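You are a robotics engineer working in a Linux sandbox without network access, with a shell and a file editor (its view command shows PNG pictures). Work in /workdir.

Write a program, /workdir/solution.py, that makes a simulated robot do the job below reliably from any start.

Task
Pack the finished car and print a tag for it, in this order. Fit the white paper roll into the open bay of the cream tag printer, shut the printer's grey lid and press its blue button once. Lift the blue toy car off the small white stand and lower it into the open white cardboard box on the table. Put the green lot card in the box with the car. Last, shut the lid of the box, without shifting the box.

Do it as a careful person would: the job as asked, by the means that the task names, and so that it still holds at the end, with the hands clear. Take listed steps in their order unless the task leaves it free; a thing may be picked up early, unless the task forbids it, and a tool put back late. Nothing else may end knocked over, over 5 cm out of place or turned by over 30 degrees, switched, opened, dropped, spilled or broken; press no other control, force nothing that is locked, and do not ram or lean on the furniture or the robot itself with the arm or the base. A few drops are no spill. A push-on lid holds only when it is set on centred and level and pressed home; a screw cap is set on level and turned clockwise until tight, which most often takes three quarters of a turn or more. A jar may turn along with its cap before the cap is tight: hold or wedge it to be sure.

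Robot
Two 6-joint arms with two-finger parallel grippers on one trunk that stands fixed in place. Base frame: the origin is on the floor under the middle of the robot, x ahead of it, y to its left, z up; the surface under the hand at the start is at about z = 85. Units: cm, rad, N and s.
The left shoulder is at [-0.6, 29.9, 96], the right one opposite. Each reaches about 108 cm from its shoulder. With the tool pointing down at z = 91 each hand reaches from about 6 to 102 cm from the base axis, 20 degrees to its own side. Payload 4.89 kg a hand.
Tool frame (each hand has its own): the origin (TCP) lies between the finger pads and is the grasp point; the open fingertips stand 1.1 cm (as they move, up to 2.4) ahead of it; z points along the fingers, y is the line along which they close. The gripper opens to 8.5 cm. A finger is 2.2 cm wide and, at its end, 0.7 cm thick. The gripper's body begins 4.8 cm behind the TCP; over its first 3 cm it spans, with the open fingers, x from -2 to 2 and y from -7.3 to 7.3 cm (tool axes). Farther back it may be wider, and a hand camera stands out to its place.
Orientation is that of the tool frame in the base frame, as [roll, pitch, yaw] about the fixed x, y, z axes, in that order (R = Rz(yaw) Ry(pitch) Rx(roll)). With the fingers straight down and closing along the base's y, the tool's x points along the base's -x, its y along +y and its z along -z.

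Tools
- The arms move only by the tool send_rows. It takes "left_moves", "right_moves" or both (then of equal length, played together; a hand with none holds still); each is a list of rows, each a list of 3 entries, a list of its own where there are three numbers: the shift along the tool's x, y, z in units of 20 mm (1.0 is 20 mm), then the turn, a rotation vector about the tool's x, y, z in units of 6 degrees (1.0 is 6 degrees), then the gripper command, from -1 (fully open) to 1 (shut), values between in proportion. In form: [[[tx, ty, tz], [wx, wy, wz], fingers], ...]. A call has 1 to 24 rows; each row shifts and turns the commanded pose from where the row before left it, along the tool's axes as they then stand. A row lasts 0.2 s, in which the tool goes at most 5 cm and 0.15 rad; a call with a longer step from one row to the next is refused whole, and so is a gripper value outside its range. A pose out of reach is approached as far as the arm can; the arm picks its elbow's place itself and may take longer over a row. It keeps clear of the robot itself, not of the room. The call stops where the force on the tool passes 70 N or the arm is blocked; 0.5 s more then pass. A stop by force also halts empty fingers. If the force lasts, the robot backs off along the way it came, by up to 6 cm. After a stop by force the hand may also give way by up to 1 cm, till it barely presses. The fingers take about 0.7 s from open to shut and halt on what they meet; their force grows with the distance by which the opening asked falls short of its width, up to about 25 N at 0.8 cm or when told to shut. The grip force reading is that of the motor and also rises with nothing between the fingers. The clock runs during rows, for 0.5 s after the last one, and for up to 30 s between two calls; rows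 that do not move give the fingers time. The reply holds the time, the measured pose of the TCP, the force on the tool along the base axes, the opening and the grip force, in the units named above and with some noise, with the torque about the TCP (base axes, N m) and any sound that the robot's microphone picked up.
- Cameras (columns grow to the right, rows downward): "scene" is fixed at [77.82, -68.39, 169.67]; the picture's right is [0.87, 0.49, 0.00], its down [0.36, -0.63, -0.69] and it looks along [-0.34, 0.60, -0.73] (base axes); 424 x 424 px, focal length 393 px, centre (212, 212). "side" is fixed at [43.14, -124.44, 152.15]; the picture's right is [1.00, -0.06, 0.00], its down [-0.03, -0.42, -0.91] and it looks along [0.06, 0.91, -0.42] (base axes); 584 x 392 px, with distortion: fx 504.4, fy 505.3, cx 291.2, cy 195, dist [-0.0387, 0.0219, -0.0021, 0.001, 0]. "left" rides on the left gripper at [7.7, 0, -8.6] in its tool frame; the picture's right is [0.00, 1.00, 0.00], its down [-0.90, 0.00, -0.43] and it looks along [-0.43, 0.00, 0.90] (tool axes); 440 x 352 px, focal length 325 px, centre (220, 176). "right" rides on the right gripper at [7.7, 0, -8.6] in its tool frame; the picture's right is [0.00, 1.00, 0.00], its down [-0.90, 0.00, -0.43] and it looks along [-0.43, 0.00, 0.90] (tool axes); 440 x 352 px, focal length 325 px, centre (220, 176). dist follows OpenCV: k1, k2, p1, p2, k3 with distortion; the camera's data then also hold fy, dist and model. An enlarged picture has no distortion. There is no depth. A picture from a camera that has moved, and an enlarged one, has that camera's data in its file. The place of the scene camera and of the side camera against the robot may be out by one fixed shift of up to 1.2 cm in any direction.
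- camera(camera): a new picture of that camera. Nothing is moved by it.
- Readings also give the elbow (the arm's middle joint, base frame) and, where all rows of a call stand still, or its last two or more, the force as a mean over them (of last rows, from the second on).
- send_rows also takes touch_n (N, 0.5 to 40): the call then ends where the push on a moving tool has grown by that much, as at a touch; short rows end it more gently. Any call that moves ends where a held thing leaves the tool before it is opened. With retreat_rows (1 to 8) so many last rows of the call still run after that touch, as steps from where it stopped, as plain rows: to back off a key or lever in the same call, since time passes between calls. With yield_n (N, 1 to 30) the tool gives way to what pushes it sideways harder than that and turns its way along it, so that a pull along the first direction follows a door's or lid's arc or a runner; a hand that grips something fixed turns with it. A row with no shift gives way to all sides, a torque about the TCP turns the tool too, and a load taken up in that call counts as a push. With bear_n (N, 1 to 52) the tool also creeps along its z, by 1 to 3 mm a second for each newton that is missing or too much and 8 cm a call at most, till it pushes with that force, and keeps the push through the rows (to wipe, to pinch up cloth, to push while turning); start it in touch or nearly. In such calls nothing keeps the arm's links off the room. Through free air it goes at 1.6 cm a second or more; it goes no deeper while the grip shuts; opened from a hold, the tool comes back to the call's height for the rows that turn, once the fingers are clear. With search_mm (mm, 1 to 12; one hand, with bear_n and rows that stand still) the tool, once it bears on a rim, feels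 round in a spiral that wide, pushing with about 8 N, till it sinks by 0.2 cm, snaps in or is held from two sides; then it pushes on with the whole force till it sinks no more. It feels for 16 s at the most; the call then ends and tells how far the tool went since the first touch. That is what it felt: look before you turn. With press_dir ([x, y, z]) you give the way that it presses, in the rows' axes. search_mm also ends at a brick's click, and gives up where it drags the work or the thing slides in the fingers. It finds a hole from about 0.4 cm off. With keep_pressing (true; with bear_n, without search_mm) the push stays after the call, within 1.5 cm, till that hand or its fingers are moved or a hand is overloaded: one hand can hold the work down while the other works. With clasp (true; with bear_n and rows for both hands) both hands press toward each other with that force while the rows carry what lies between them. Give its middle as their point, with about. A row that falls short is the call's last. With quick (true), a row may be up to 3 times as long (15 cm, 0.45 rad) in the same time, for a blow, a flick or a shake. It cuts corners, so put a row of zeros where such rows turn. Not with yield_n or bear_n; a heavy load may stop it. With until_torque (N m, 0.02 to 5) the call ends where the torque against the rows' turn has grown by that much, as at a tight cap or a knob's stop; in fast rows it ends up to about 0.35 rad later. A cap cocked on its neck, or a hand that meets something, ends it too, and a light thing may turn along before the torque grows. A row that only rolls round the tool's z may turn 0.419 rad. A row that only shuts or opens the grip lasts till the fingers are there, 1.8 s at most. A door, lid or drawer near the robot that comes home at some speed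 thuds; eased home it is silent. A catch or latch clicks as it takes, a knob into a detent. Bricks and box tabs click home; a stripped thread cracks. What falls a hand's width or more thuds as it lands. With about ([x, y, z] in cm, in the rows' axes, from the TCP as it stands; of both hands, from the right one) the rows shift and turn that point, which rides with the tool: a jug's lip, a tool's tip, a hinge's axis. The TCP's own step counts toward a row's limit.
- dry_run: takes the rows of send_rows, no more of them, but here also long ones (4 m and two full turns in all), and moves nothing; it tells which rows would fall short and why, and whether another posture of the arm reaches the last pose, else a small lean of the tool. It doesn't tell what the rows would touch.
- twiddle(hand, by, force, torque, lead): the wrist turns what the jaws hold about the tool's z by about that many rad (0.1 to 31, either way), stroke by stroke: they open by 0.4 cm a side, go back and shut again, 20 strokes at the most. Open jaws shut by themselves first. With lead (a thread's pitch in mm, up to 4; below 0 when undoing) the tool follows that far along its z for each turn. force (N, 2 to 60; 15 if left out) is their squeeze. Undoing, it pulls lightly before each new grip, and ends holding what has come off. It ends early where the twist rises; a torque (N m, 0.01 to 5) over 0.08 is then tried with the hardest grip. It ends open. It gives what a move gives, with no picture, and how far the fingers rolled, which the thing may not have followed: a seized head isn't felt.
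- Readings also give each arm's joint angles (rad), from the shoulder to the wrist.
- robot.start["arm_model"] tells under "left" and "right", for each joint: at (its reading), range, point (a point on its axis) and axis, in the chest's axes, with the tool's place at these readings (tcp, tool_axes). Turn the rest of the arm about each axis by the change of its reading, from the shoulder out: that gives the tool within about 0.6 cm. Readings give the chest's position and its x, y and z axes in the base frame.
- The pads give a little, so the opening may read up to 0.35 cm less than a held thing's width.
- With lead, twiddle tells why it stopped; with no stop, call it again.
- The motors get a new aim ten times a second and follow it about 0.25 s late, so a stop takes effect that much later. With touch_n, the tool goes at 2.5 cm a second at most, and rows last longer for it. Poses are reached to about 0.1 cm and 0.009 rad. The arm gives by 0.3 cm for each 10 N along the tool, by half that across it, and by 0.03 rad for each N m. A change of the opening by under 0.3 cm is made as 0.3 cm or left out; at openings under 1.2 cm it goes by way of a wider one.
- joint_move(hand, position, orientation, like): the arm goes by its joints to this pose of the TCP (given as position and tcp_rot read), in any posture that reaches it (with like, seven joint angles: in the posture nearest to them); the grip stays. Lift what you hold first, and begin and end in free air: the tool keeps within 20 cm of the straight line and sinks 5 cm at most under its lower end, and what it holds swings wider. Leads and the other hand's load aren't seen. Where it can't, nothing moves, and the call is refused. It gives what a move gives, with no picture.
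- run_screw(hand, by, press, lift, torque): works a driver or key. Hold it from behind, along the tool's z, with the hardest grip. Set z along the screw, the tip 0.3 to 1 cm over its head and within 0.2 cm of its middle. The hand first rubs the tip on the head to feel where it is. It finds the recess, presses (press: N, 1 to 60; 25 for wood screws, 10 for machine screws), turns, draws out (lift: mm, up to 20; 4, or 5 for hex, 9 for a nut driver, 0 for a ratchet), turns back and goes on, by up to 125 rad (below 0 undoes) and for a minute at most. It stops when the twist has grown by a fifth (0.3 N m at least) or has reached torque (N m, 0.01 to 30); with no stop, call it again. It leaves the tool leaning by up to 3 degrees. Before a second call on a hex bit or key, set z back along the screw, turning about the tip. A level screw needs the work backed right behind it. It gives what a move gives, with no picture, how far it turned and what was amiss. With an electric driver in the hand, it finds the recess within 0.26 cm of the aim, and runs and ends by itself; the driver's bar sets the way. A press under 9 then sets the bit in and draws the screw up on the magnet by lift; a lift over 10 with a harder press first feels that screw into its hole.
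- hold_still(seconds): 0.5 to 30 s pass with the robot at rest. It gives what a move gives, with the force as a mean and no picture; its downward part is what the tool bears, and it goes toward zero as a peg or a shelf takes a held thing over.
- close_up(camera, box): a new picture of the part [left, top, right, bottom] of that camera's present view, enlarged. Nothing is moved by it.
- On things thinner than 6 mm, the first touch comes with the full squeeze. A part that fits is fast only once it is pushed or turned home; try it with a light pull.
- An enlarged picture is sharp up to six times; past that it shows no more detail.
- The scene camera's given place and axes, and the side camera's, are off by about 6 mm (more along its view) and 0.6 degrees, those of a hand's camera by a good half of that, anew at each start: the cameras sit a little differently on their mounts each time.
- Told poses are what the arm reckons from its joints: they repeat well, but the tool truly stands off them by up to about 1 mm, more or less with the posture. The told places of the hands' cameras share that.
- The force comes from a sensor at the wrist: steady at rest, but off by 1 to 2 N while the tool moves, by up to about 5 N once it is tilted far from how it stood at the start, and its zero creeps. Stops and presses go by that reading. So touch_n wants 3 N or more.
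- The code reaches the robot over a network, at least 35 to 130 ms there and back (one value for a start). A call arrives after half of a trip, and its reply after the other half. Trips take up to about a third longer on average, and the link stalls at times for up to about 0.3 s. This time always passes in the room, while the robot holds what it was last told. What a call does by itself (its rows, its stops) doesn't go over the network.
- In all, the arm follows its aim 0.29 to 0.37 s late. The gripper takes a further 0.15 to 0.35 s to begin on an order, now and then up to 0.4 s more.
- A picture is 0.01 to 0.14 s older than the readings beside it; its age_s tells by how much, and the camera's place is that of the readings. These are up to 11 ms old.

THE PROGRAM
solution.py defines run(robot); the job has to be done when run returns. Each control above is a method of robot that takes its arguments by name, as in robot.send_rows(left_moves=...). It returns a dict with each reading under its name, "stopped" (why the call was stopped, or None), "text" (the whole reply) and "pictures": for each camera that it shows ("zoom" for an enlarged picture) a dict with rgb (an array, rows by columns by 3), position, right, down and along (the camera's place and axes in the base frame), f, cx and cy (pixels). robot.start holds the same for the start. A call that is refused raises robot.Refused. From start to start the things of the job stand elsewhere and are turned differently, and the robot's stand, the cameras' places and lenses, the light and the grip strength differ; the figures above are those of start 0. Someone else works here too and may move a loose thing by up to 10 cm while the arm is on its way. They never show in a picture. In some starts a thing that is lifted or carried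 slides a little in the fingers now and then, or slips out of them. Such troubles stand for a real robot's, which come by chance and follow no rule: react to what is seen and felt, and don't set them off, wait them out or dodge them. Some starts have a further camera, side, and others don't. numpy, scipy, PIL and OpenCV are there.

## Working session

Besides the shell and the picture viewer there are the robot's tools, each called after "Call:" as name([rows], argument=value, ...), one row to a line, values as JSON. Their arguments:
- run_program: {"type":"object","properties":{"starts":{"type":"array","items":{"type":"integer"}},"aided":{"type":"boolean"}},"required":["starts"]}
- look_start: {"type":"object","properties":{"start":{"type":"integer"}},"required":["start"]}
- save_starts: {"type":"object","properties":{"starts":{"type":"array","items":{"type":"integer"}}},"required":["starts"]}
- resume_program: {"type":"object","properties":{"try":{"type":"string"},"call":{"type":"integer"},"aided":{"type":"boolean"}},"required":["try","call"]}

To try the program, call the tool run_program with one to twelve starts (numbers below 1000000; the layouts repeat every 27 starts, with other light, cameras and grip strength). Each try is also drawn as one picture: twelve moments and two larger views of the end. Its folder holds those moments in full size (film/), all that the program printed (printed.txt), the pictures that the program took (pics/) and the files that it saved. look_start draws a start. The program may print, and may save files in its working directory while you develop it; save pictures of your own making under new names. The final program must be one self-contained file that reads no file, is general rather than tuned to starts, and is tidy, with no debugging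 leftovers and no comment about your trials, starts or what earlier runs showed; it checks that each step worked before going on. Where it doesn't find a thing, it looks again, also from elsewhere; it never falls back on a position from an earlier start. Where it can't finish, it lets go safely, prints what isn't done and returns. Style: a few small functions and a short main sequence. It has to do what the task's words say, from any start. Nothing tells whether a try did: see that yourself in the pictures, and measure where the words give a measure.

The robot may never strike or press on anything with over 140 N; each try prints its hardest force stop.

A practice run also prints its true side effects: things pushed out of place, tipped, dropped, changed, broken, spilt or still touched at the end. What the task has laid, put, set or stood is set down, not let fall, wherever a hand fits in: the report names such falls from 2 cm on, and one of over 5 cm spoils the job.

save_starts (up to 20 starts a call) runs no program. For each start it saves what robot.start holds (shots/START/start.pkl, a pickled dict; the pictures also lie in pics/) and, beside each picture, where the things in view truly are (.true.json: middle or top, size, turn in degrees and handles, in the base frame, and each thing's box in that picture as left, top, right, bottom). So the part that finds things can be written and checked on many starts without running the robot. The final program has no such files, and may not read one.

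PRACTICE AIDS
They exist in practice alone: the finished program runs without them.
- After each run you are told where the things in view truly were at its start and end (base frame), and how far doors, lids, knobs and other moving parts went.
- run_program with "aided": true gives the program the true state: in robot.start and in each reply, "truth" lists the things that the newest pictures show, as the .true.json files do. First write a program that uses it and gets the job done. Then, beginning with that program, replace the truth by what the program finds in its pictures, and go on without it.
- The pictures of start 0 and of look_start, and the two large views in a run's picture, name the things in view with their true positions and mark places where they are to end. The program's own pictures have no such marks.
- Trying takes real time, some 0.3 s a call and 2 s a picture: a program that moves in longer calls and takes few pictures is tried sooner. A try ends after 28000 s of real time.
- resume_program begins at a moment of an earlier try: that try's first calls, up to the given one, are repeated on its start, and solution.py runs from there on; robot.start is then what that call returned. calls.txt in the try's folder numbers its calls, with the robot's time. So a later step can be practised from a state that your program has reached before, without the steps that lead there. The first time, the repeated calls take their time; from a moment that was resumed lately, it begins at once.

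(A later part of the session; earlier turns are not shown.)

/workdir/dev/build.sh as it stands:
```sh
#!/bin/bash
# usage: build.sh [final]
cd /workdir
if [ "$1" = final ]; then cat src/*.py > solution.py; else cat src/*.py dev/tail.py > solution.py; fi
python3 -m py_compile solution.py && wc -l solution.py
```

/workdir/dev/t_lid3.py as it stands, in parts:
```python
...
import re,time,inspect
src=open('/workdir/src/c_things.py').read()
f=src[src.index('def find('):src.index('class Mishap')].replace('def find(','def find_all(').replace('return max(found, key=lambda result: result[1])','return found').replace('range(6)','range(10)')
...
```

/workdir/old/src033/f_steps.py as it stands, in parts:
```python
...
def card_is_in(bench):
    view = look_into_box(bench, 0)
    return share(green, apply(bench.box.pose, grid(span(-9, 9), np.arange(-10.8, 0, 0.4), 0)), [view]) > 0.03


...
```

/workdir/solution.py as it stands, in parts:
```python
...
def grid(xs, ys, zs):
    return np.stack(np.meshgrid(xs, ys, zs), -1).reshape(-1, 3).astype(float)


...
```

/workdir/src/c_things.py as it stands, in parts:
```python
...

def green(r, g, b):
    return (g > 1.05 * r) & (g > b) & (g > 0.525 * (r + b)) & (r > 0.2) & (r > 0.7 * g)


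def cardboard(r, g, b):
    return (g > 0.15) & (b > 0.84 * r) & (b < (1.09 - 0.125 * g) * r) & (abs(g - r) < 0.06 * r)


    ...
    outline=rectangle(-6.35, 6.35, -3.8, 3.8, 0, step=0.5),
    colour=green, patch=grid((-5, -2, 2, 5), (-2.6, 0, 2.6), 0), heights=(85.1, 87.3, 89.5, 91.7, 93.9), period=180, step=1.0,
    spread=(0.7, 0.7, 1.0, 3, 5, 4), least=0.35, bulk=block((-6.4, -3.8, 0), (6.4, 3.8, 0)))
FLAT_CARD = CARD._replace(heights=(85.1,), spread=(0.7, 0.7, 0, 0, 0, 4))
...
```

```bash
cd /workdir && cat src/d_hand.py src/e_bench.py
```

```text
# What a hand holds, its pose in the tool's frame and its width between the fingers.
Load = namedtuple("Load", "thing seat width")
OPEN = 8.5


def aimed(point, distance, bearing=0, pitch=0):
    """The tool's pose at which its camera looks at a point, pitched from straight down toward a bearing."""
    camera = shift(*point) @ turn("z", bearing) @ turn("y", -pitch) @ DOWN @ shift(z=-distance) @ turn("z", 90)
    return camera @ inv(MOUNT)


def solids(opening):
    """The gripper as blocks in its own frame: fingers, links, body, wrist, camera and plug."""
    fingers, links = opening / 2 + 1.3, 6.1 + 0.14 * opening
    return np.array([[(-1.1, -fingers, -3), (1.1, fingers, 2.4 - 0.018 * opening ** 2)], [(-2, -links, -8.5), (2, links, -2.6)],
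                     [(-3.8, -3.8, -15), (3.8, 3.8, -8)], [(-6, -6, -30), (6, 6, -15)],
                     [(3, -4, -12), (9.8, 4, -7.5)], [(-6.4, -2.5, -14), (-3, 2.5, -9)]])


class Hand:
    """One arm with its gripper and its camera."""

    def __init__(self, robot, side):
        self.robot, self.side, self.sign = robot, side, 1 if side == "left" else -1
        self.opening, self.load, self.other, self.clicks = OPEN, None, None, 0
        self.note(robot.start)
        pictures = [robot.start["pictures"][side], robot.camera(camera=side)["pictures"][side]]
        self.correction = inv(camera_pose(pictures[0])) @ self.pose @ true_mount(pictures)

    def note(self, reply):
        self.width = reply[self.side + "_gripper_width"]
        self.pose = shift(*reply[self.side + "_position"])
        self.pose[:3, :3] = Rotation.from_euler("xyz", reply[self.side + "_tcp_rot"]).as_matrix()

    def mind_load(self, reply):
        slipped = f"({self.side} hand): the held thing left" in (reply["stopped"] or "")
        if self.load and (slipped or reply[self.side + "_gripper_width"] < self.load.width - 1):
            lost, self.load = self.load, None
            raise Mishap(f"the {lost.thing.name} slipped out of the fingers")

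    def bearing(self, point):
        """The direction in which the arm stretches to a point."""
        return np.degrees(np.arctan2(point[1] - 42 * self.sign, point[0] - 6))

    def split(self, pose):
        """The tool's lean, and its yaw as the wrist has to take it: within half a turn of the arm's direction."""
        arm = self.bearing(pose[:3, 3])
        rotation = Rotation.from_matrix((pose @ DOWN)[:3, :3])
        yaw = (2 * np.degrees(np.arctan2(*rotation.as_quat()[2:])) - arm + 180) % 360 - 180 + arm
        return rotation * Rotation.from_euler("z", -yaw, degrees=True), yaw

    def twist(self, pose):
        return abs(self.split(pose)[1] - self.bearing(pose[:3, 3]))

    def path(self, goals, pace, origin=None):
        """Poses on straight lines through the goals, eased at each and at most pace cm apart."""
        poses = []
        for start, goal in zip([self.pose if origin is None else origin, *goals], goals):
            (lean0, yaw0), (lean1, yaw1) = self.split(start), self.split(goal)
            angle = abs(yaw1 - yaw0) + np.degrees((lean0.inv() * lean1).magnitude())
            count = int(np.ceil(1.5 * max(apart(start, goal) / pace, angle / 8, 0.1)))
            leans = Slerp([0, 1], Rotation.concatenate([lean0, lean1]))
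            for t in np.arange(1, count + 1) / count:
                s = min(t * t * (3 - 2 * t), 1)
                pose = shift(*start[:3, 3] + s * (goal - start)[:3, 3])
                pose[:3, :3] = leans(s).as_matrix()
                poses.append(pose @ turn("z", yaw0 + s * (yaw1 - yaw0)) @ DOWN)
        return poses

    def rows(self, poses):
        steps = inv(np.array([self.pose, *poses[:-1]])) @ np.array(poses)
        turns = Rotation.from_matrix(steps[:, :3, :3]).as_rotvec(degrees=True) / 6
        return [[(step[:3, 3] / 2).tolist(), spin.tolist(), 1 - 2 * self.opening / OPEN] for step, spin in zip(steps, turns)]

    def follow(self, poses, **options):
        """Moves through the poses; tells why it was stopped, if it was."""
        rows = self.rows(poses)
        for first in range(0, len(rows), 24):
            reply = self.robot.send_rows(**{self.side + "_moves": rows[first:first + 24]}, **options)
            self.note(reply)
            self.clicks += "click" in reply["text"].partition("heard:")[2]
            self.mind_load(reply)
            self.other.mind_load(reply)
            if reply["stopped"]:
                return reply["stopped"]

    def move(self, *goals, pace=4.5, **options):
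        stopped = self.follow(self.path(goals, pace) + [goals[-1]], **options)
        if stopped or apart(self.pose, goals[-1]) > 0.6:
            raise Mishap(f"the {self.side} hand didn't get through: {stopped or 'out of reach'}")

    def touch(self, goal, force):
        """Creeps toward the goal till it meets something; tells how far short it ended."""
        self.follow(self.path([goal], 0.5), touch_n=force)
        return apart(self.pose, goal)

    def blocks(self):
        """The gripper and its load as blocks in the tool's frame."""
        bulk = apply(self.load.seat, self.load.thing.shape.bulk) if self.load else np.zeros((1, 3))
        return np.vstack([solids(self.width), [[bulk.min(0), bulk.max(0)]]])

    def way(self, goal):
        """Up till all on the table is cleared, across, and down to the goal; a load keeps well inside the table's edge."""
        start, end = (raised(pose, 109.5 + self.blocks()[..., 2].max()) for pose in (self.pose, goal))
        inside = [shift(max(0, 42 - (pose @ self.load.seat)[0, 3])) @ pose for pose in (start, end) if self.load and apart(start, end) > 20]
        return [start, *inside, end, goal]

    def travel(self, goal):
        self.move(*self.way(goal), pace=3.5 if self.load else 4.5)

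    def reaches(self, route):
        poses = self.path(self.way(route[0]) + route[1:], 30)
        poses = poses[::-(len(poses) // 24 + 1)][::-1]
        return "every row is in reach" in self.robot.dry_run(**{self.side + "_moves": self.rows(poses)})["text"]

    def choose(self, options, route=lambda option: option):
        """The first of the options whose route the arm can take."""
        for option in options:
            if self.reaches(route(option)):
                return option
        raise Mishap(f"the {self.side} hand has no way to get there")

    def grip(self, opening):
        self.opening = min(opening, OPEN)
        self.follow([self.pose])

    def take(self, thing, pose, width):
        self.grip(0)
        if abs(self.width - width) > 0.4:
            raise Mishap(f"the fingers missed the {thing.name}")
        self.load, thing.pose = Load(thing, inv(self.pose) @ pose, width), None

    def ease_off(self, points):
        """Lifts the load just off its place, and a little aside if it would graze a neighbour on its way up."""
        def room(pose):
            return min(clearance([shift(z=up) @ pose for up in range(7)], self.blocks(), points), 1)

        self.move(max([shift(x, y, 0.5) @ self.pose for x, y in ((0, 0), (1.5, 0), (0, 1.5), (-1.5, 0), (0, -1.5))], key=room), pace=0.5)

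    def release(self, opening):
        self.load = None
        self.grip(opening)

    def see(self, with_load=False):
        """A view from the hand's camera that leaves out the other hand and, unless asked for, what that holds."""
        picture = self.robot.camera(camera=self.side)["pictures"][self.side]
        view = View(picture, camera_pose(picture) @ self.correction)
        for corners in self.other.blocks()[:-1 if with_load else None]:
            view.hide(apply(self.other.pose, grid(*corners.T)))
        return view

    def look(self, point, distance, bearings, pitch):
        """Looks at a point along the first of the bearings that the arm can take."""
        self.travel(self.choose([aimed(point, distance, bearing, pitch) for bearing in bearings], lambda pose: [pose]))
        return self.see()

    def look_down(self, point, aside=0):
        """Looks straight down on a point, turned aside from the arm's direction as far as asked or as it can."""
        return self.look(point, 39 if self.load else 32, self.bearing(point) + np.array([aside, aside * 0.6, 0, 50, -50]), 0)

    def reseat(self, outline, views):
        """Finds how the load has slid along the pads and pivoted on them."""
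        pose, quality = fit(placed(self.load.seat, outline), self.pose, (0.4, 0, 0.5, 0, 4, 0), views)
        if quality < 0.25:
            raise Mishap(f"the {self.load.thing.name} can't be seen in the hand")
        self.load = self.load._replace(seat=inv(self.pose) @ pose @ self.load.seat)

    def park(self):
        self.travel(shift(42, 52 * self.sign, 122) @ DOWN)

    def withdraw(self):
        """Backs out of whatever the hand was doing, keeping its load."""
        if self.pose[2, 3] < 112:
            self.grip(0 if self.load else self.width + 0.8)
            self.follow(self.path([self.pose @ shift(z=-6)], 1.5))
        self.park()
        if not self.load:
            self.grip(OPEN)


def clearance(poses, blocks, points):
    """The least distance between the points and the blocks carried through the poses; negative inside one."""
    least = np.inf
    for pose in poses:
        local = apply(inv(pose), points)[:, None]
        beyond = np.maximum(blocks[:, 0] - local, local - blocks[:, 1])
        least = min(least, (np.linalg.norm(np.maximum(beyond, 0), axis=2) + np.minimum(beyond.max(2), 0)).min(initial=np.inf))
    return least


def by_room(options, room, enough=2.5):
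    """The options that leave any room: first, in their order, those with enough of it, then the roomier ones."""
    rooms = np.array([min(room(option), enough) for option in options])
    return [options[k] for k in np.argsort(-rooms, kind="stable") if rooms[k] > 0.2]


# Sets of spots (x, y toward the hand's own side, pitch) at which a hand looks to survey the table. As the table is
# longer on the left, the left hand adds the far spot to each set.
OUTLOOKS = (((48, 16, 5), (46, 38, 5), (72, 28, 12)), ((44, 2, 10), (42, 26, 0), (62, 32, 8)),
            ((40, 12, 0), (44, 32, 5), (68, 14, 25)), ((46, -8, 22), (58, 22, 5), (50, 44, 15)))
FAR_SPOT = 70, 56, 20


class Bench:
    """The two hands and what they know of the things on the table."""

    def __init__(self, robot):
        self.hands = self.left, self.right = Hand(robot, "left"), Hand(robot, "right")
        self.left.other, self.right.other = self.right, self.left
        self.roll, self.printer = Thing("roll", ROLL, LYING_ROLL), Thing("printer", PRINTER)
        self.car, self.card, self.box = Thing("car", CAR), Thing("card", CARD), Thing("box", open_box(100))
        self.loose = [self.roll, self.printer, self.car, self.card, self.box, Thing("card's rest", CARD_REST), Thing("screwdriver", DRIVER)]
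        self.outlooks, self.lid, self.pressed = cycle(OUTLOOKS), 100.0, False

    def holds(self, thing):
        return any(hand.load and hand.load.thing is thing for hand in self.hands)

    def survey(self):
        """Looks over the table, from other places each time, for all that has no known place."""
        views, outlook = [], next(self.outlooks)
        for hand, spots in (self.left, (*outlook, FAR_SPOT)), (self.right, outlook):
            for x, y, pitch in spots:
                point = x, y * hand.sign, TABLE
                views.append(hand.look(point, 56, (0, hand.bearing(point)), pitch))
            hand.park()
        for thing in self.loose:
            if thing.pose is None and not self.holds(thing):
                thing.search(views)

    def locate(self, thing):
        for _ in OUTLOOKS:
            if thing.pose is None:
                self.survey()
        if thing.pose is None:
            raise Mishap(f"the {thing.name} is nowhere in sight")
        return thing.pose

    def obstacles(self, but=None):
        """Points that fill the things which a hand may run into."""
        clouds = [apply(thing.pose, thing.shape.bulk) for thing in self.loose if thing is not but and thing.pose is not None]
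        return np.vstack([np.empty((0, 3)), *clouds])

    def set_down(self, hand):
        """Sets a hand's load level on a free spot at the front of the table."""
        blocks, points, seat = hand.blocks(), self.obstacles(), hand.load.seat
        level = turn("y", np.degrees(np.arcsin(seat[0, 2]))) @ DOWN
        height = TABLE - apply(level @ seat, hand.load.thing.shape.bulk)[:, 2].min()
        spots = [shift(40, y, height) @ turn("z", yaw * hand.sign) @ level for y in sorted(range(-21, 45, 3), key=abs) for yaw in (-90, 90)]
        spots = by_room(spots, lambda spot: clearance([shift(z=up) @ spot for up in range(0, 21, 5)], blocks, points), 6)
        spot = hand.choose(spots, lambda spot: [spot])
        hand.travel(shift(z=3) @ spot)
        hand.touch(shift(z=-1.5) @ spot, 3)
        hand.release(OPEN)
        hand.withdraw()

    def start_over(self, keep=None):
        """Backs the hands out and frees them of all but the thing to keep."""
        first, second = sorted(self.hands, key=lambda hand: (bool(hand.load), hand.pose[2, 3]))
        with suppress(Mishap):
            first.withdraw()
        second.withdraw()
        first.withdraw()
        for hand in self.hands:
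            if hand.load and hand.load.thing is not keep:
                self.set_down(hand)
```

```bash
cd /workdir && cat -n src/f_steps.py
```

```text
     1	
     2	
     3	def descent(thing, grip):
     4	    return [thing.pose @ grip @ shift(z=-back) for back in range(20, -1, -2)]
     5	
     6	
     7	def pick_from_above(bench, hand, thing, grips, width):
     8	    """Comes down on a thing in stages, looking at it anew at each, and takes it by the roomiest grip."""
     9	    points = bench.obstacles(thing)
    10	    for _ in range(3):
    11	        options = by_room(grips, lambda grip: clearance(descent(thing, grip), solids(OPEN), points))
    12	        grip = hand.choose(options, lambda grip: descent(thing, grip)[::5])
    13	        hand.travel(descent(thing, grip)[0])
    14	        if thing.check(hand.see()) > 1.5:
    15	            continue
    16	        hand.move(thing.pose @ grip @ shift(z=-5))
    17	        if thing.check(hand.see()) > 1.5:
    18	            continue
    19	        hand.move(thing.pose @ grip, pace=0.5, touch_n=6)
    20	        hand.take(thing, thing.pose, width)
    21	        return hand.ease_off(points)
    22	    raise Mishap(f"the {thing.name} doesn't stay put")
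    23	
    24	
    25	# The tool's pose, from the middle of the lying roll, as the right hand holds it by its end faces.
    26	END_GRIP = DOWN @ shift(z=-2.8)
    27	
    28	
    29	def roll_grips(bench):
    30	    """The hand, grips and width for the roll: the left takes it by its sides if it stands, the right by its ends if it lies."""
    31	    if bench.roll.shape is LYING_ROLL:
    32	        return bench.right, [turn("z", yaw) @ END_GRIP for yaw in (0, 180)], 6.0
    33	    yaws = sorted(range(-90, 100, 15), key=lambda yaw: abs(yaw - 45))
    34	    return bench.left, [turn("z", yaw) @ DOWN @ shift(z=0.5) for yaw in yaws], 5.7
    35	
    36	
    37	def pick_roll(bench):
    38	    """Takes the roll. One that is too far off or stands hemmed in is first moved to a free spot, by the other hand or a leaning grip."""
    39	    roll = bench.roll
    40	    for _ in range(3):
    41	        above, points = shift(z=20) @ bench.locate(roll), bench.obstacles(roll)
    42	        hand, grips, width = roll_grips(bench)
    43	        if not any(hand.reaches([above @ grip]) for grip in grips):
    44	            hand = hand.other
    45	        elif roll.shape is ROLL and all(clearance(descent(roll, grip), solids(OPEN), points) < 0.8 for grip in grips):
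    46	            grips += [grip @ shift(z=0.7) @ turn("y", -25) @ shift(z=-0.7) for grip in grips]
    47	        else:
    48	            return pick_from_above(bench, hand, roll, grips, width)
    49	        pick_from_above(bench, hand, roll, grips, width)
    50	        hand.move(hand.pose @ shift(z=-8), pace=2)
    51	        bench.set_down(hand)
    52	    raise Mishap("the roll can't be got at")
    53	
    54	
    55	def hand_over(giver, taker, grasp, pose, width):
    56	    """The taker closes in on the thing at that pose and grips it; the giver lets go and makes way."""
    57	    taker.move(grasp @ shift(z=-4), pace=2)
    58	    taker.move(grasp, pace=0.5, touch_n=6)
    59	    taker.take(giver.load.thing, pose, width)
    60	    giver.release(OPEN)
    61	    giver.move(giver.pose @ shift(z=-8))
    62	    giver.park()
    63	
    64	
    65	def hand_over_roll(bench):
    66	    """The left hand draws in as it rises, to stay in reach, and holds the roll out aslant; the right takes it by its end faces."""
    67	    left, right, points = bench.left, bench.right, bench.obstacles()
    68	    left.move(raised(left.pose, 110.5), shift(y=3) @ raised(left.pose, 114), pace=3.5)
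    69	    giving, taking = turn("x", -45) @ turn("z", 90) @ DOWN @ shift(z=-2.5), turn("x", 45) @ END_GRIP
    70	    swept = [shift(z=up) @ pose @ shift(z=-back) for pose in (giving, taking) for up in (0, 5, 10) for back in (0, 8)]
    71	    middles = [shift(x, y, z) for z in (98, 103, 108, 113) for y in (-28, -34, -22) for x in (48, 42, 54)]
    72	    middles = by_room(middles, lambda middle: clearance(middle @ swept, solids(OPEN), points), 4)
    73	    middle = left.choose(middles, lambda middle: [middle @ giving])
    74	    left.travel(middle @ giving)
    75	    right.travel(middle @ taking @ shift(z=-10))
    76	    foot = circle(0, 0, -6, 2.9, 48)
    77	    outline = np.concatenate([ROLL.outline, foot[apply(left.load.seat, foot[:, 0])[:, 0] > 0.5]])
    78	    left.reseat(outline, [left.see(), right.see(with_load=True)])
    79	    roll = left.pose @ left.load.seat
    80	    grasp = shift(*apply(roll, (0, 0, -3))) @ turn("x", np.degrees(np.arctan2(roll[2, 2], roll[1, 2]))) @ END_GRIP
    81	    hand_over(left, right, grasp, roll, 6.0)
    82	
    83	
    84	def over_bay(bench, x, z, lean):
    85	    """The hand's pose that holds the roll's middle x beyond the middle of the bay and z above its rim."""
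    86	    return bench.locate(bench.printer) @ shift(6.9 + x, 3.45, z - 0.65) @ turn("y", -lean) @ END_GRIP
    87	
    88	
    89	def look_at_printer(bench, back=4.5):
    90	    bench.right.travel(over_bay(bench, -back, 15, 6))
    91	    view = bench.right.see()
    92	    bench.printer.check(view)
    93	    return view
    94	
    95	
    96	def load_roll(bench):
    97	    hand = bench.right
    98	    for neighbour in bench.box, bench.card:
    99	        bench.locate(neighbour)
   100	    look_at_printer(bench)
   101	    hand.park()
   102	    pick_roll(bench)
   103	    if bench.left.load:
   104	        hand_over_roll(bench)
   105	    hand.move(raised(hand.pose, 100), pace=2.5)
   106	    ahead = over_bay(bench, -6, 7, 15)
   107	    low_way_is_free = clearance(hand.path([ahead], 3), hand.blocks(), bench.obstacles(bench.printer)) > 2
   108	    hand.move(*[ahead] if low_way_is_free else hand.way(ahead), pace=3)
   109	    hand.move(over_bay(bench, -1.2, 7, 10), over_bay(bench, -0.3, 4, 4), pace=2)
   110	    if hand.touch(over_bay(bench, -0.3, -1.8, 4), 4) > 2.2:
   111	        raise Mishap("the roll doesn't go into the bay")
   112	    hand.move(hand.pose @ shift(z=-0.1))
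   113	    hand.release(6.8)
   114	    hand.move(over_bay(bench, -0.5, 4, 6), over_bay(bench, -4, 15, 10))
   115	    hand.grip(OPEN)
   116	
   117	
   118	def printer_shows(bench, colour, patch, back=4.5):
   119	    """The share of a patch on the printer that has this colour, seen from above and so far back from the bay."""
   120	    view = look_at_printer(bench, back)
   121	    return share(colour, apply(bench.printer.pose, patch), [view])
   122	
   123	
   124	def roll_is_in(bench):
   125	    return printer_shows(bench, pale, grid((6.1, 6.9, 7.7), np.linspace(1.25, 5.65, 9), -1.9)) > 0.9
   126	
   127	
   128	def lid_route(hinge, length, start, end, tool):
   129	    """Poses at which the shut fingers stay behind a lid's free edge as it swings from one angle to another."""
   130	    route, side = [], np.sign(tool[:3, 0] @ hinge[:3, 1])
   131	    for angle in np.linspace(start, end, int(abs(end - start) / 4) + 2):
   132	        edge = apply(hinge @ turn("x", -angle), (0, -length, 0.1))
   133	        contact = edge + 1.8 * (hinge @ turn("x", -min(angle, 90)))[:3, 1]
   134	        route.append(shift(*contact) @ tool @ shift(1.1 * side, 0, -2.4))
   135	    return route
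   136	
   137	
   138	def shut_lid(hand, route, force):
   139	    """Leads a lid round by the route and presses it home."""
   140	    hand.grip(0)
   141	    hand.travel(route[0] @ shift(z=-6))
   142	    hand.move(route[0], pace=0.5, touch_n=force)
   143	    if hand.follow(route[1:-3]) or hand.touch(shift(z=-1) @ route[-1], force) > 1.5:
   144	        raise Mishap("something keeps the lid from shutting")
   145	    hand.move(hand.pose @ shift(z=-5))
   146	    hand.grip(OPEN)
   147	
   148	
   149	def shut_printer(bench):
   150	    printer = bench.locate(bench.printer)
   151	    hinge = printer @ shift(12.3, 3.45, 0.2) @ turn("z", -90)
   152	    shut_lid(bench.right, lid_route(hinge, 10.1, 92, 0, turn("z", heading(printer)) @ turn("y", -25) @ DOWN), 5)
   153	
   154	
   155	def printer_is_shut(bench):
   156	    return printer_shows(bench, pale, grid((3.2, 5, 7), (-1.1, 3.45, 8), 0.2)) < 0.1
   157	
   158	
   159	def print_tag(bench):
   160	    hand, button = bench.right, bench.locate(bench.printer) @ DOWN @ shift(z=-2.4)
   161	    if bench.pressed:
   162	        return
   163	    hand.grip(0)
   164	    hand.travel(button @ shift(z=-2))
   165	    clicks = hand.clicks
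   166	    hand.touch(button @ shift(z=0.8), 6)
   167	    hand.move(button @ shift(z=-4))
   168	    bench.pressed = hand.clicks > clicks
   169	    hand.grip(OPEN)
   170	
   171	
   172	def tag_is_out(bench):
   173	    return printer_shows(bench, pale, grid(span(-6, -3.5), span(1.5, 5.4), -6), back=11) > 0.3
   174	
   175	
   176	def look_into_box(bench, *asides):
   177	    """Takes the box's place and its lid's angle from above; opposed views make up for the camera's aim."""
   178	    box, poses = bench.box, []
   179	    bench.right.park()
   180	    for aside in asides:
   181	        view = bench.left.look_down(apply(bench.locate(box), (0, -4.5, 0)), aside)
   182	        box.check(view)
   183	        poses.append(box.pose)
   184	    if apart(poses[0], poses[-1]) > 1.5:
   185	        raise Mishap("the box has moved")
   186	    angles, change = np.arange(50, 153.0), inv(poses[0]) @ poses[-1]
   187	    bench.lid = angles[np.argmax(support(BOX_LID, box.pose @ [turn("x", -angle) for angle in angles], [view]))]
   188	    box.shape, box.pose = open_box(bench.lid), poses[0] @ shift(*change[:3, 3] / 2) @ turn("z", heading(change) / 2)
   189	    return view
   190	
   191	
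   192	def box_lid_route(bench, start, end, ahead=0):
   193	    """The left hand's route behind the box's lid, or so far ahead of that, with the hand facing the way that has room."""
   194	    hand, box, points = bench.left, bench.locate(bench.box), bench.obstacles(bench.box)
   195	    routes = [lid_route(box @ shift(y=-ahead), 11.15, start, end, turn("z", heading(box) + yaw) @ DOWN) for yaw in (90, 270)]
   196	    routes.sort(key=lambda route: hand.twist(route[0]))
   197	    return hand.choose(by_room(routes, lambda route: clearance(route[::3], solids(0), points)))
   198	
   199	
   200	def ready_box(bench, *asides):
   201	    """Looks into the box; a lid so upright that its flap would catch on a hand is pushed back by that flap."""
   202	    hand = bench.left
   203	    look_into_box(bench, *asides)
   204	    if bench.lid < 97 and not hand.load:
   205	        route = box_lid_route(bench, bench.lid - 12, 101, ahead=4.1)
   206	        hand.grip(0)
   207	        hand.travel(route[0])
   208	        hand.move(*route[1:], route[0], pace=0.5, touch_n=5)
   209	        hand.withdraw()
   210	        bench.box.shape = open_box(100)
   211	        look_into_box(bench, *asides)
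   212	
   213	
   214	# How a thing goes into the box: its pose at a station, the stations (y, z, lean) in the box's frame on its way in and on
   215	# the hand's way out, the opening that lets it go, and the slants to the box from which the other hand can watch.
   216	# The lean keeps the gripper's knuckles from under the lid's flap, which would catch on them.
   217	Passage = namedtuple("Passage", "seating way_in way_out opening slants")
   218	CAR_PASSAGE = Passage(shift(x=1.85), [(-8, 20.5, 10), (-7.1, 8, 10), (-6.9, 6.5, 10), (-6.9, 1.5, 10), (-6.2, -0.5, 3), (-6.2, -3.1, 3)],
   219	                      [(-6.2, -0.8, 3), (-6.7, 1.3, 12), (-8, 20.5, 10)], 6.1, (35, 145))
   220	CARD_PASSAGE = Passage(turn("x", 90) @ shift(y=3.8), [(-7, 9, 20), (-3, 2, 24), (-1.4, -2.5, 24), (-1.1, -4.5, 24), (-0.6, -6.9, 22)],
   221	                       [(-2, -4, 25), (-5, 2, 24), (-7, 9, 20)], 1.2, (55, 125, 235, 305))
   222	
   223	
   224	def box_routes(bench, hand, passage):
   225	    """The hand's poses at the stations of a passage, with its load facing either way."""
   226	    routes = [[bench.box.pose @ shift(0, y, z) @ turn("x", lean) @ turn("z", facing) @ passage.seating @ inv(hand.load.seat)
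   227	               for y, z, lean in passage.way_in + passage.way_out] for facing in (0, 180)]
   228	    return sorted(routes, key=lambda route: hand.twist(route[0]))
   229	
   230	
   231	def lower_into_box(bench, hand, passage):
   232	    """Lowers a hand's load into the box and lets it go, while the other hand watches from the side."""
   233	    watcher, box, bottom = hand.other, bench.box.pose, len(passage.way_in) - 1
   234	    bearings = sorted(hand.sign * np.arange(45, 151, 15),
   235	                      key=lambda bearing: -np.cos(np.radians(bearing - heading(box) - passage.slants)).max())
   236	    hand.travel(hand.choose(box_routes(bench, hand, passage))[0])
   237	    watcher.look(apply(box, (0, -4, 4)), 44, bearings, 50)
   238	    hand.reseat(hand.load.thing.shape.outline, [hand.see(), watcher.see(with_load=True)])
   239	    route = hand.choose(box_routes(bench, hand, passage))
   240	    for station in route[:2]:
   241	        hand.move(station, pace=2)
   242	        if apart(box, bench.box.sight(watcher.see())) > 1.3:
   243	            raise Mishap("the box has moved")
   244	    hand.move(*route[2:bottom], pace=0.5, touch_n=5)
   245	    if hand.touch(route[bottom], 3) > 2.5:
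   246	        raise Mishap(f"the {hand.load.thing.name} doesn't go into the box")
   247	    hand.release(passage.opening)
   248	    hand.move(*route[bottom + 1:], pace=2)
   249	    hand.grip(OPEN)
   250	
   251	
   252	def pack_car(bench):
   253	    hand = bench.left
   254	    bench.locate(bench.car)
   255	    ready_box(bench, -90, 90)
   256	    pick_from_above(bench, hand, bench.car, [shift(-0.6, 0, 0.5) @ turn("z", yaw) @ DOWN for yaw in (0, 180)], 5.65)
   257	    hand.move(raised(hand.pose, 116), pace=2.5)
   258	    lower_into_box(bench, hand, CAR_PASSAGE)
   259	
   260	
   261	def car_is_in(bench):
   262	    view, box = look_into_box(bench, 0), bench.box.pose
   263	    car, quality = find(CAR, [view], apply(box, (0, -5.6, 0)), 5)
   264	    return quality > CAR.least and car[2, 3] < 92.8 and abs(car[:3, 0] @ box[:3, 0]) > 0.97
   265	
   266	
   267	# The card's pose in the frame of the tool that pinches the middle of a long edge.
   268	PINCHED = shift(z=4.75) @ turn("x", -90)
   269	# The places (y) along the table's front edge at which an arm can lay its fingers along that edge.
   270	PINCH_SPOTS = {"left": (56, 60), "right": (-19, -24, -29, -34)}
   271	
   272	
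   273	def pinch(hand, card, side, along, slope, rise, opening):
   274	    """Pinches the card's long edge on that side by its faces, sloping down to a point a little above it."""
   275	    grasp = card.pose @ side @ shift(along, 1.9, rise) @ turn("x", slope - 90) @ DOWN @ shift(z=-2.4)
   276	    hand.grip(opening)
   277	    hand.travel(grasp @ shift(z=-6))
   278	    if card.check(hand.see()) > 1:
   279	        card.pose = None
   280	        raise Mishap("the card has moved")
   281	    hand.move(grasp, pace=0.5, touch_n=6)
   282	    hand.take(card, grasp @ PINCHED @ shift(x=along), 0)
   283	    hand.move(shift(z=10) @ hand.pose, pace=2)
   284	
   285	
   286	def pick_card(bench):
   287	    """The right hand pinches the card where it stands out over its rest; a fallen one is fetched from the table."""
   288	    hand, card, middle = bench.right, bench.card, bench.locate(bench.card)[:3, 3]
   289	    if middle[2] < TABLE + 5:
   290	        return fetch_flat_card(bench, bench.left if middle[1] > bench.box.pose[1, 3] else bench.right)
   291	    card.check(hand.look(middle, 33, (60, 30, 90), 30), hand.look(middle, 33, (0, 30, -30), 5))
   292	    if card.pose[2, 3] < TABLE + 5:
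   293	        raise Mishap("the card has fallen")
   294	    pinch(hand, card, turn("z", 180 * (card.pose[0, 1] < 0)), 0, 18, 1.3, 4)
   295	
   296	
   297	def table_edge(hand):
   298	    """How far ahead the table begins, from the lines of the metal strip along its front."""
   299	    strip = np.concatenate([line((x, 15 * hand.sign, TABLE), (x, 35 * hand.sign, TABLE)) for x in (0, 1.8, 2.8, 4.3)])
   300	    view, xs = hand.look_down((32, 25 * hand.sign, TABLE)), np.arange(21, 38, 0.1)
   301	    scores = support(strip, np.array([shift(x) for x in xs]), [view], 0.15)
   302	    if scores.max() < 0.2:
   303	        raise Mishap("the table's edge can't be seen")
   304	    return xs[scores.argmax()]
   305	
   306	
   307	def drag_route(bench, hand, edge):
   308	    """The fingertips' way with the flat card, to where its end stands out over the edge and the wrist has room."""
   309	    def room(route):
   310	        poses, wrist = hand.path(route, 5, route[0]), shift(edge, route[-1][1, 3] + 18, TABLE)
   311	        return min(clearance(poses, solids(5.5), points), clearance([wrist], np.array([[(-9, -10, 12), (6, 10, 26)]]), points),
   312	                   clearance(poses @ inv(route[0]) @ start, np.array([[(-5.4, -2.8, 0), (5.4, 2.8, 0)]]), points))
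   313	
   314	    card, points, (x, y, z) = bench.card.pose, bench.obstacles(bench.card), bench.card.pose[:3, 3]
   315	    start, front = card @ turn("z", 180 * (card[0, 0] < 0)), min(x, edge + 6)
   316	    spots = sorted(PINCH_SPOTS[hand.side], key=lambda spot: abs(spot - y))
   317	    ways = [[start, *(shift(u - x, v - y) @ start for u, v in (bend, (front, spot))), shift(edge + 2, spot, z) @ turn("z", 12)]
   318	            for spot in spots for bend in ((front, y), (x, y), (x, spot))]
   319	    presses = [shift(x=along) @ turn("z", yaw) @ turn("y", -lean) @ DOWN @ shift(z=-1.9)
   320	               for lean in (0, 25) for along, yaw in ((4.5, 0), (2, -90), (2, 90), (0, 0))]
   321	    return hand.choose(by_room([[stop @ press for stop in way] for press in presses for way in ways], room, 1.2))
   322	
   323	
   324	def slide_card(bench, hand, edge):
   325	    """Drags the card there stroke by stroke, as it lags behind the fingertips."""
   326	    card = bench.card
   327	    card.shape, card.pose = FLAT_CARD, shift(*card.pose[:2, 3], TABLE + 0.1) @ turn("z", heading(card.pose))
   328	    for _ in range(16):
   329	        card.check(hand.look_down(apply(card.pose, (0, 0, 4))))
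   330	        route = drag_route(bench, hand, edge)
   331	        if abs((route[-1] - route[0])[0, 3]) < 0.7 and apart(route[0], route[-1]) < 1.8 and route[0][:3, 0] @ route[-1][:3, 0] > 0.99:
   332	            return
   333	        hand.grip(5.5)
   334	        hand.travel(shift(z=3) @ route[0])
   335	        hand.touch(shift(z=-1) @ route[0], 3)
   336	        hand.follow(hand.path([shift(z=hand.pose[2, 3] - stop[2, 3]) @ stop for stop in route[1:]], 1.2)[:16], bear_n=8)
   337	        card.pose = shift(*(hand.pose - route[0])[:2, 3]) @ card.pose
   338	        hand.follow(hand.path([shift(z=4) @ hand.pose], 2))
   339	    raise Mishap("the card doesn't follow the fingers")
   340	
   341	
   342	def fetch_flat_card(bench, hand):
   343	    """Slides the card out over the table's front edge and pinches it there, reaching along the edge from the left."""
   344	    card, edge = bench.card, table_edge(hand)
   345	    slide_card(bench, hand, edge)
   346	    side = turn("z", 180 * (card.pose[1, 1] < 0))
   347	    border = card.pose @ side @ shift(y=3.8)
   348	    pinch(hand, card, side, (edge - 2.8 - border[0, 3]) / border[0, 0], 14, 1.7, 6)
   349	
   350	
   351	def hand_over_card(bench):
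   352	    """The right hand holds the card out level, and the left pinches its other long edge."""
   353	    left, right = bench.left, bench.right
   354	    right.travel(shift(45, -18, 124) @ turn("z", -135) @ turn("x", -90) @ DOWN)
   355	    grasp = right.pose @ right.load.seat @ turn("x", 180) @ inv(PINCHED)
   356	    left.travel(grasp @ shift(z=-9))
   357	    hand_over(right, left, grasp, grasp @ PINCHED, 0)
   358	
   359	
   360	def pack_card(bench):
   361	    """Stands the card in the gap between the car and the wall that bears the hinge; if the right hand can't, the left does."""
   362	    def gets_there(hand):
   363	        return any(map(hand.reaches, box_routes(bench, right, CARD_PASSAGE)))
   364	
   365	    (left, right), again = bench.hands, bench.holds(bench.card)
   366	    ready_box(bench, 90, -90)
   367	    left.park()
   368	    if not bench.holds(bench.card):
   369	        pick_card(bench)
   370	    if right.load and (again and gets_there(left) or not gets_there(right)):
   371	        hand_over_card(bench)
   372	    lower_into_box(bench, left if left.load else right, CARD_PASSAGE)
   373	
   374	
   375	def card_is_in(bench):
   376	    view = look_into_box(bench, 0)
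   377	    return share(green, apply(bench.box.pose, grid(span(-9, 9), np.arange(-10.8, 0, 0.4), 0)), [view]) > 0.015
   378	
   379	
   380	def shut_box(bench):
   381	    shut_lid(bench.left, box_lid_route(bench, bench.lid + 10, 0), 4)
   382	
   383	
   384	def box_is_shut(bench):
   385	    top = apply(bench.box.pose, grid(span(-9, 9), span(-10.5, -0.5), 0))
   386	    view = bench.left.look_down(top.mean(0))
   387	    return share(pale, top, [view]) > 0.85 and share(blue, top, [view]) < 0.01
   388	
   389	
   390	def attempt(robot, bench, act, worked, cargo):
   391	    """Does a step till a look shows that it worked; before each new try the hands back off."""
   392	    for again in range(8):
   393	        try:
   394	            if again:
   395	                bench.start_over(keep=bench.card)
   396	                if cargo and not bench.holds(cargo) and cargo.pose is None and worked(bench):
   397	                    return True
   398	            act(bench)
   399	            if worked(bench):
   400	                return True
   401	        except (Mishap, robot.Refused) as trouble:
   402	            print("Trouble:", trouble)
   403	    return False
   404	
   405	
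   406	def run(robot):
   407	    bench = Bench(robot)
   408	    steps = [("fit the roll into the printer", load_roll, roll_is_in, bench.roll),
   409	             ("shut the printer's lid", shut_printer, printer_is_shut, None),
   410	             ("print the tag", print_tag, tag_is_out, None),
   411	             ("lower the car into the box", pack_car, car_is_in, bench.car),
   412	             ("put the card in the box", pack_card, card_is_in, bench.card),
   413	             ("shut the box", shut_box, box_is_shut, None)]
   414	    while steps and attempt(robot, bench, *steps[0][1:]):
   415	        cargo = steps.pop(0)[-1]
   416	        bench.loose = [thing for thing in bench.loose if thing is not cargo]
   417	    try:
   418	        bench.start_over()
   419	    except (Mishap, robot.Refused) as trouble:
   420	        print("Trouble:", trouble)
   421	    print("Not done: " + "; ".join(step[0] for step in steps) if steps else "All done.")
```

```bash
cd /workdir && python3 - <<'E'
import re
p='src/c_things.py'; s=open(p).read()
s=s.replace('''def green(r, g, b):
    return (g > 1.05 * r) & (g > b) & (g > 0.525 * (r + b)) & (r > 0.2) & (r > 0.7 * g)
''','''def green(r, g, b):
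    return (g > 1.05 * r) & (g > b) & (g > 0.525 * (r + b)) & (r > 0.1) & (r > 0.7 * g)


def light_green(r, g, b):
    return green(r, g, b) & (r > 0.2)
''')
s=s.replace("    colour=green, patch=grid((-5, -2, 2, 5), (-2.6, 0, 2.6), 0), heights=(85.1, 87.3, 89.5, 91.7, 93.9), period=180, step=1.0,\n","    colour=light_green, patch=grid((-5, -2, 2, 5), (-2.6, 0, 2.6), 0), heights=(85.1, 87.3, 89.5, 91.7, 93.9), period=180, step=1.0,\n")
open(p,'w').write(s)
p='src/f_steps.py'; s=open(p).read()
s=s.replace("grid((3.2, 5, 7), (-1.1, 3.45, 8), 0.2)) < 0.1","grid((3.8, 5.4, 7), (-1.1, 3.45, 8), 0.2)) < 0.25")
s=s.replace("[view]) > 0.015","[view]) > 0.03")
open(p,'w').write(s)
E
dev/build.sh final && cp solution.py old/final096.py && awk 'length>140' solution.py | wc -l && grep -n "light_green\|< 0.25\|> 0.03" solution.py; diff old/final094.py solution.py; sed -i 's/\[0\] *> *70/[0]>60/' dev/ends.py; cat dev/ends.py
```

```text
1060 solution.py
0
238:def light_green(r, g, b):
285:    colour=light_green, patch=grid((-5, -2, 2, 5), (-2.6, 0, 2.6), 0), heights=(85.1, 87.3, 89.5, 91.7, 93.9), period=180, step=1.0,
538:        if quality < 0.25:
795:    return printer_shows(bench, pale, grid((3.8, 5.4, 7), (-1.1, 3.45, 8), 0.2)) < 0.25
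1016:    return share(green, apply(bench.box.pose, grid(span(-9, 9), np.arange(-10.8, 0, 0.4), 0)), [view]) > 0.03
235c235,239
<     return (g > 1.05 * r) & (g > b) & (g > 0.525 * (r + b)) & (r > 0.2) & (r > 0.7 * g)
---
>     return (g > 1.05 * r) & (g > b) & (g > 0.525 * (r + b)) & (r > 0.1) & (r > 0.7 * g)
> 
> 
> def light_green(r, g, b):
>     return green(r, g, b) & (r > 0.2)
281c285
<     colour=green, patch=grid((-5, -2, 2, 5), (-2.6, 0, 2.6), 0), heights=(85.1, 87.3, 89.5, 91.7, 93.9), period=180, step=1.0,
---
>     colour=light_green, patch=grid((-5, -2, 2, 5), (-2.6, 0, 2.6), 0), heights=(85.1, 87.3, 89.5, 91.7, 93.9), period=180, step=1.0,
724,725c728,729
< def look_at_printer(bench):
<     bench.right.travel(over_bay(bench, -4.5, 15, 6))
---
> def look_at_printer(bench, back=4.5):
>     bench.right.travel(over_bay(bench, -back, 15, 6))
753,755c757,759
< def printer_shows(bench, colour, patch):
<     """The share of a patch on the printer that has this colour, seen from above."""
<     view = look_at_printer(bench)
---
> def printer_shows(bench, colour, patch, back=4.5):
>     """The share of a patch on the printer that has this colour, seen from above and so far back from the bay."""
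>     view = look_at_printer(bench, back)
791c795
<     return printer_shows(bench, pale, grid((3.2, 5, 7), (-1.1, 3.45, 8), 0.2)) < 0.1
---
>     return printer_shows(bench, pale, grid((3.8, 5.4, 7), (-1.1, 3.45, 8), 0.2)) < 0.25
808c812
<     return printer_shows(bench, pale, grid(span(-6, -3.5), span(1.5, 5.4), -6)) > 0.4
---
>     return printer_shows(bench, pale, grid(span(-6, -3.5), span(1.5, 5.4), -6), back=11) > 0.3
1012c1016
<     return share(green, apply(bench.box.pose, grid(span(-9, 9), np.arange(-10.8, 0, 0.4), 0)), [view]) > 0.015
---
>     return share(green, apply(bench.box.pose, grid(span(-9, 9), np.arange(-10.8, 0, 0.4), 0)), [view]) > 0.03
import sys,glob,json,cv2
sys.path.insert(0,'/workdir/dev')
from mont import mont
ims,labs=[],[]
for d in sorted(glob.glob(f'/workdir/runs/{sys.argv[1]}_start*')):
    R=[f for f in sorted(glob.glob(d+'/pics/*_right.json')) if json.load(open(f))['position'][0]>60 and json.load(open(f))['position'][2]<125]
    L=sorted(glob.glob(d+'/pics/*_left.png'))
    for f in (R[-1].replace('.json','.png'),L[-2],sorted(glob.glob(d+'/film/*.png'))[-1]):
        ims.append(cv2.resize(cv2.imread(f),(240,200),interpolation=cv2.INTER_AREA)); labs.append(d.split('start')[-1])
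mont(ims,6,'/workdir/view/m1.png',1,labs)
```

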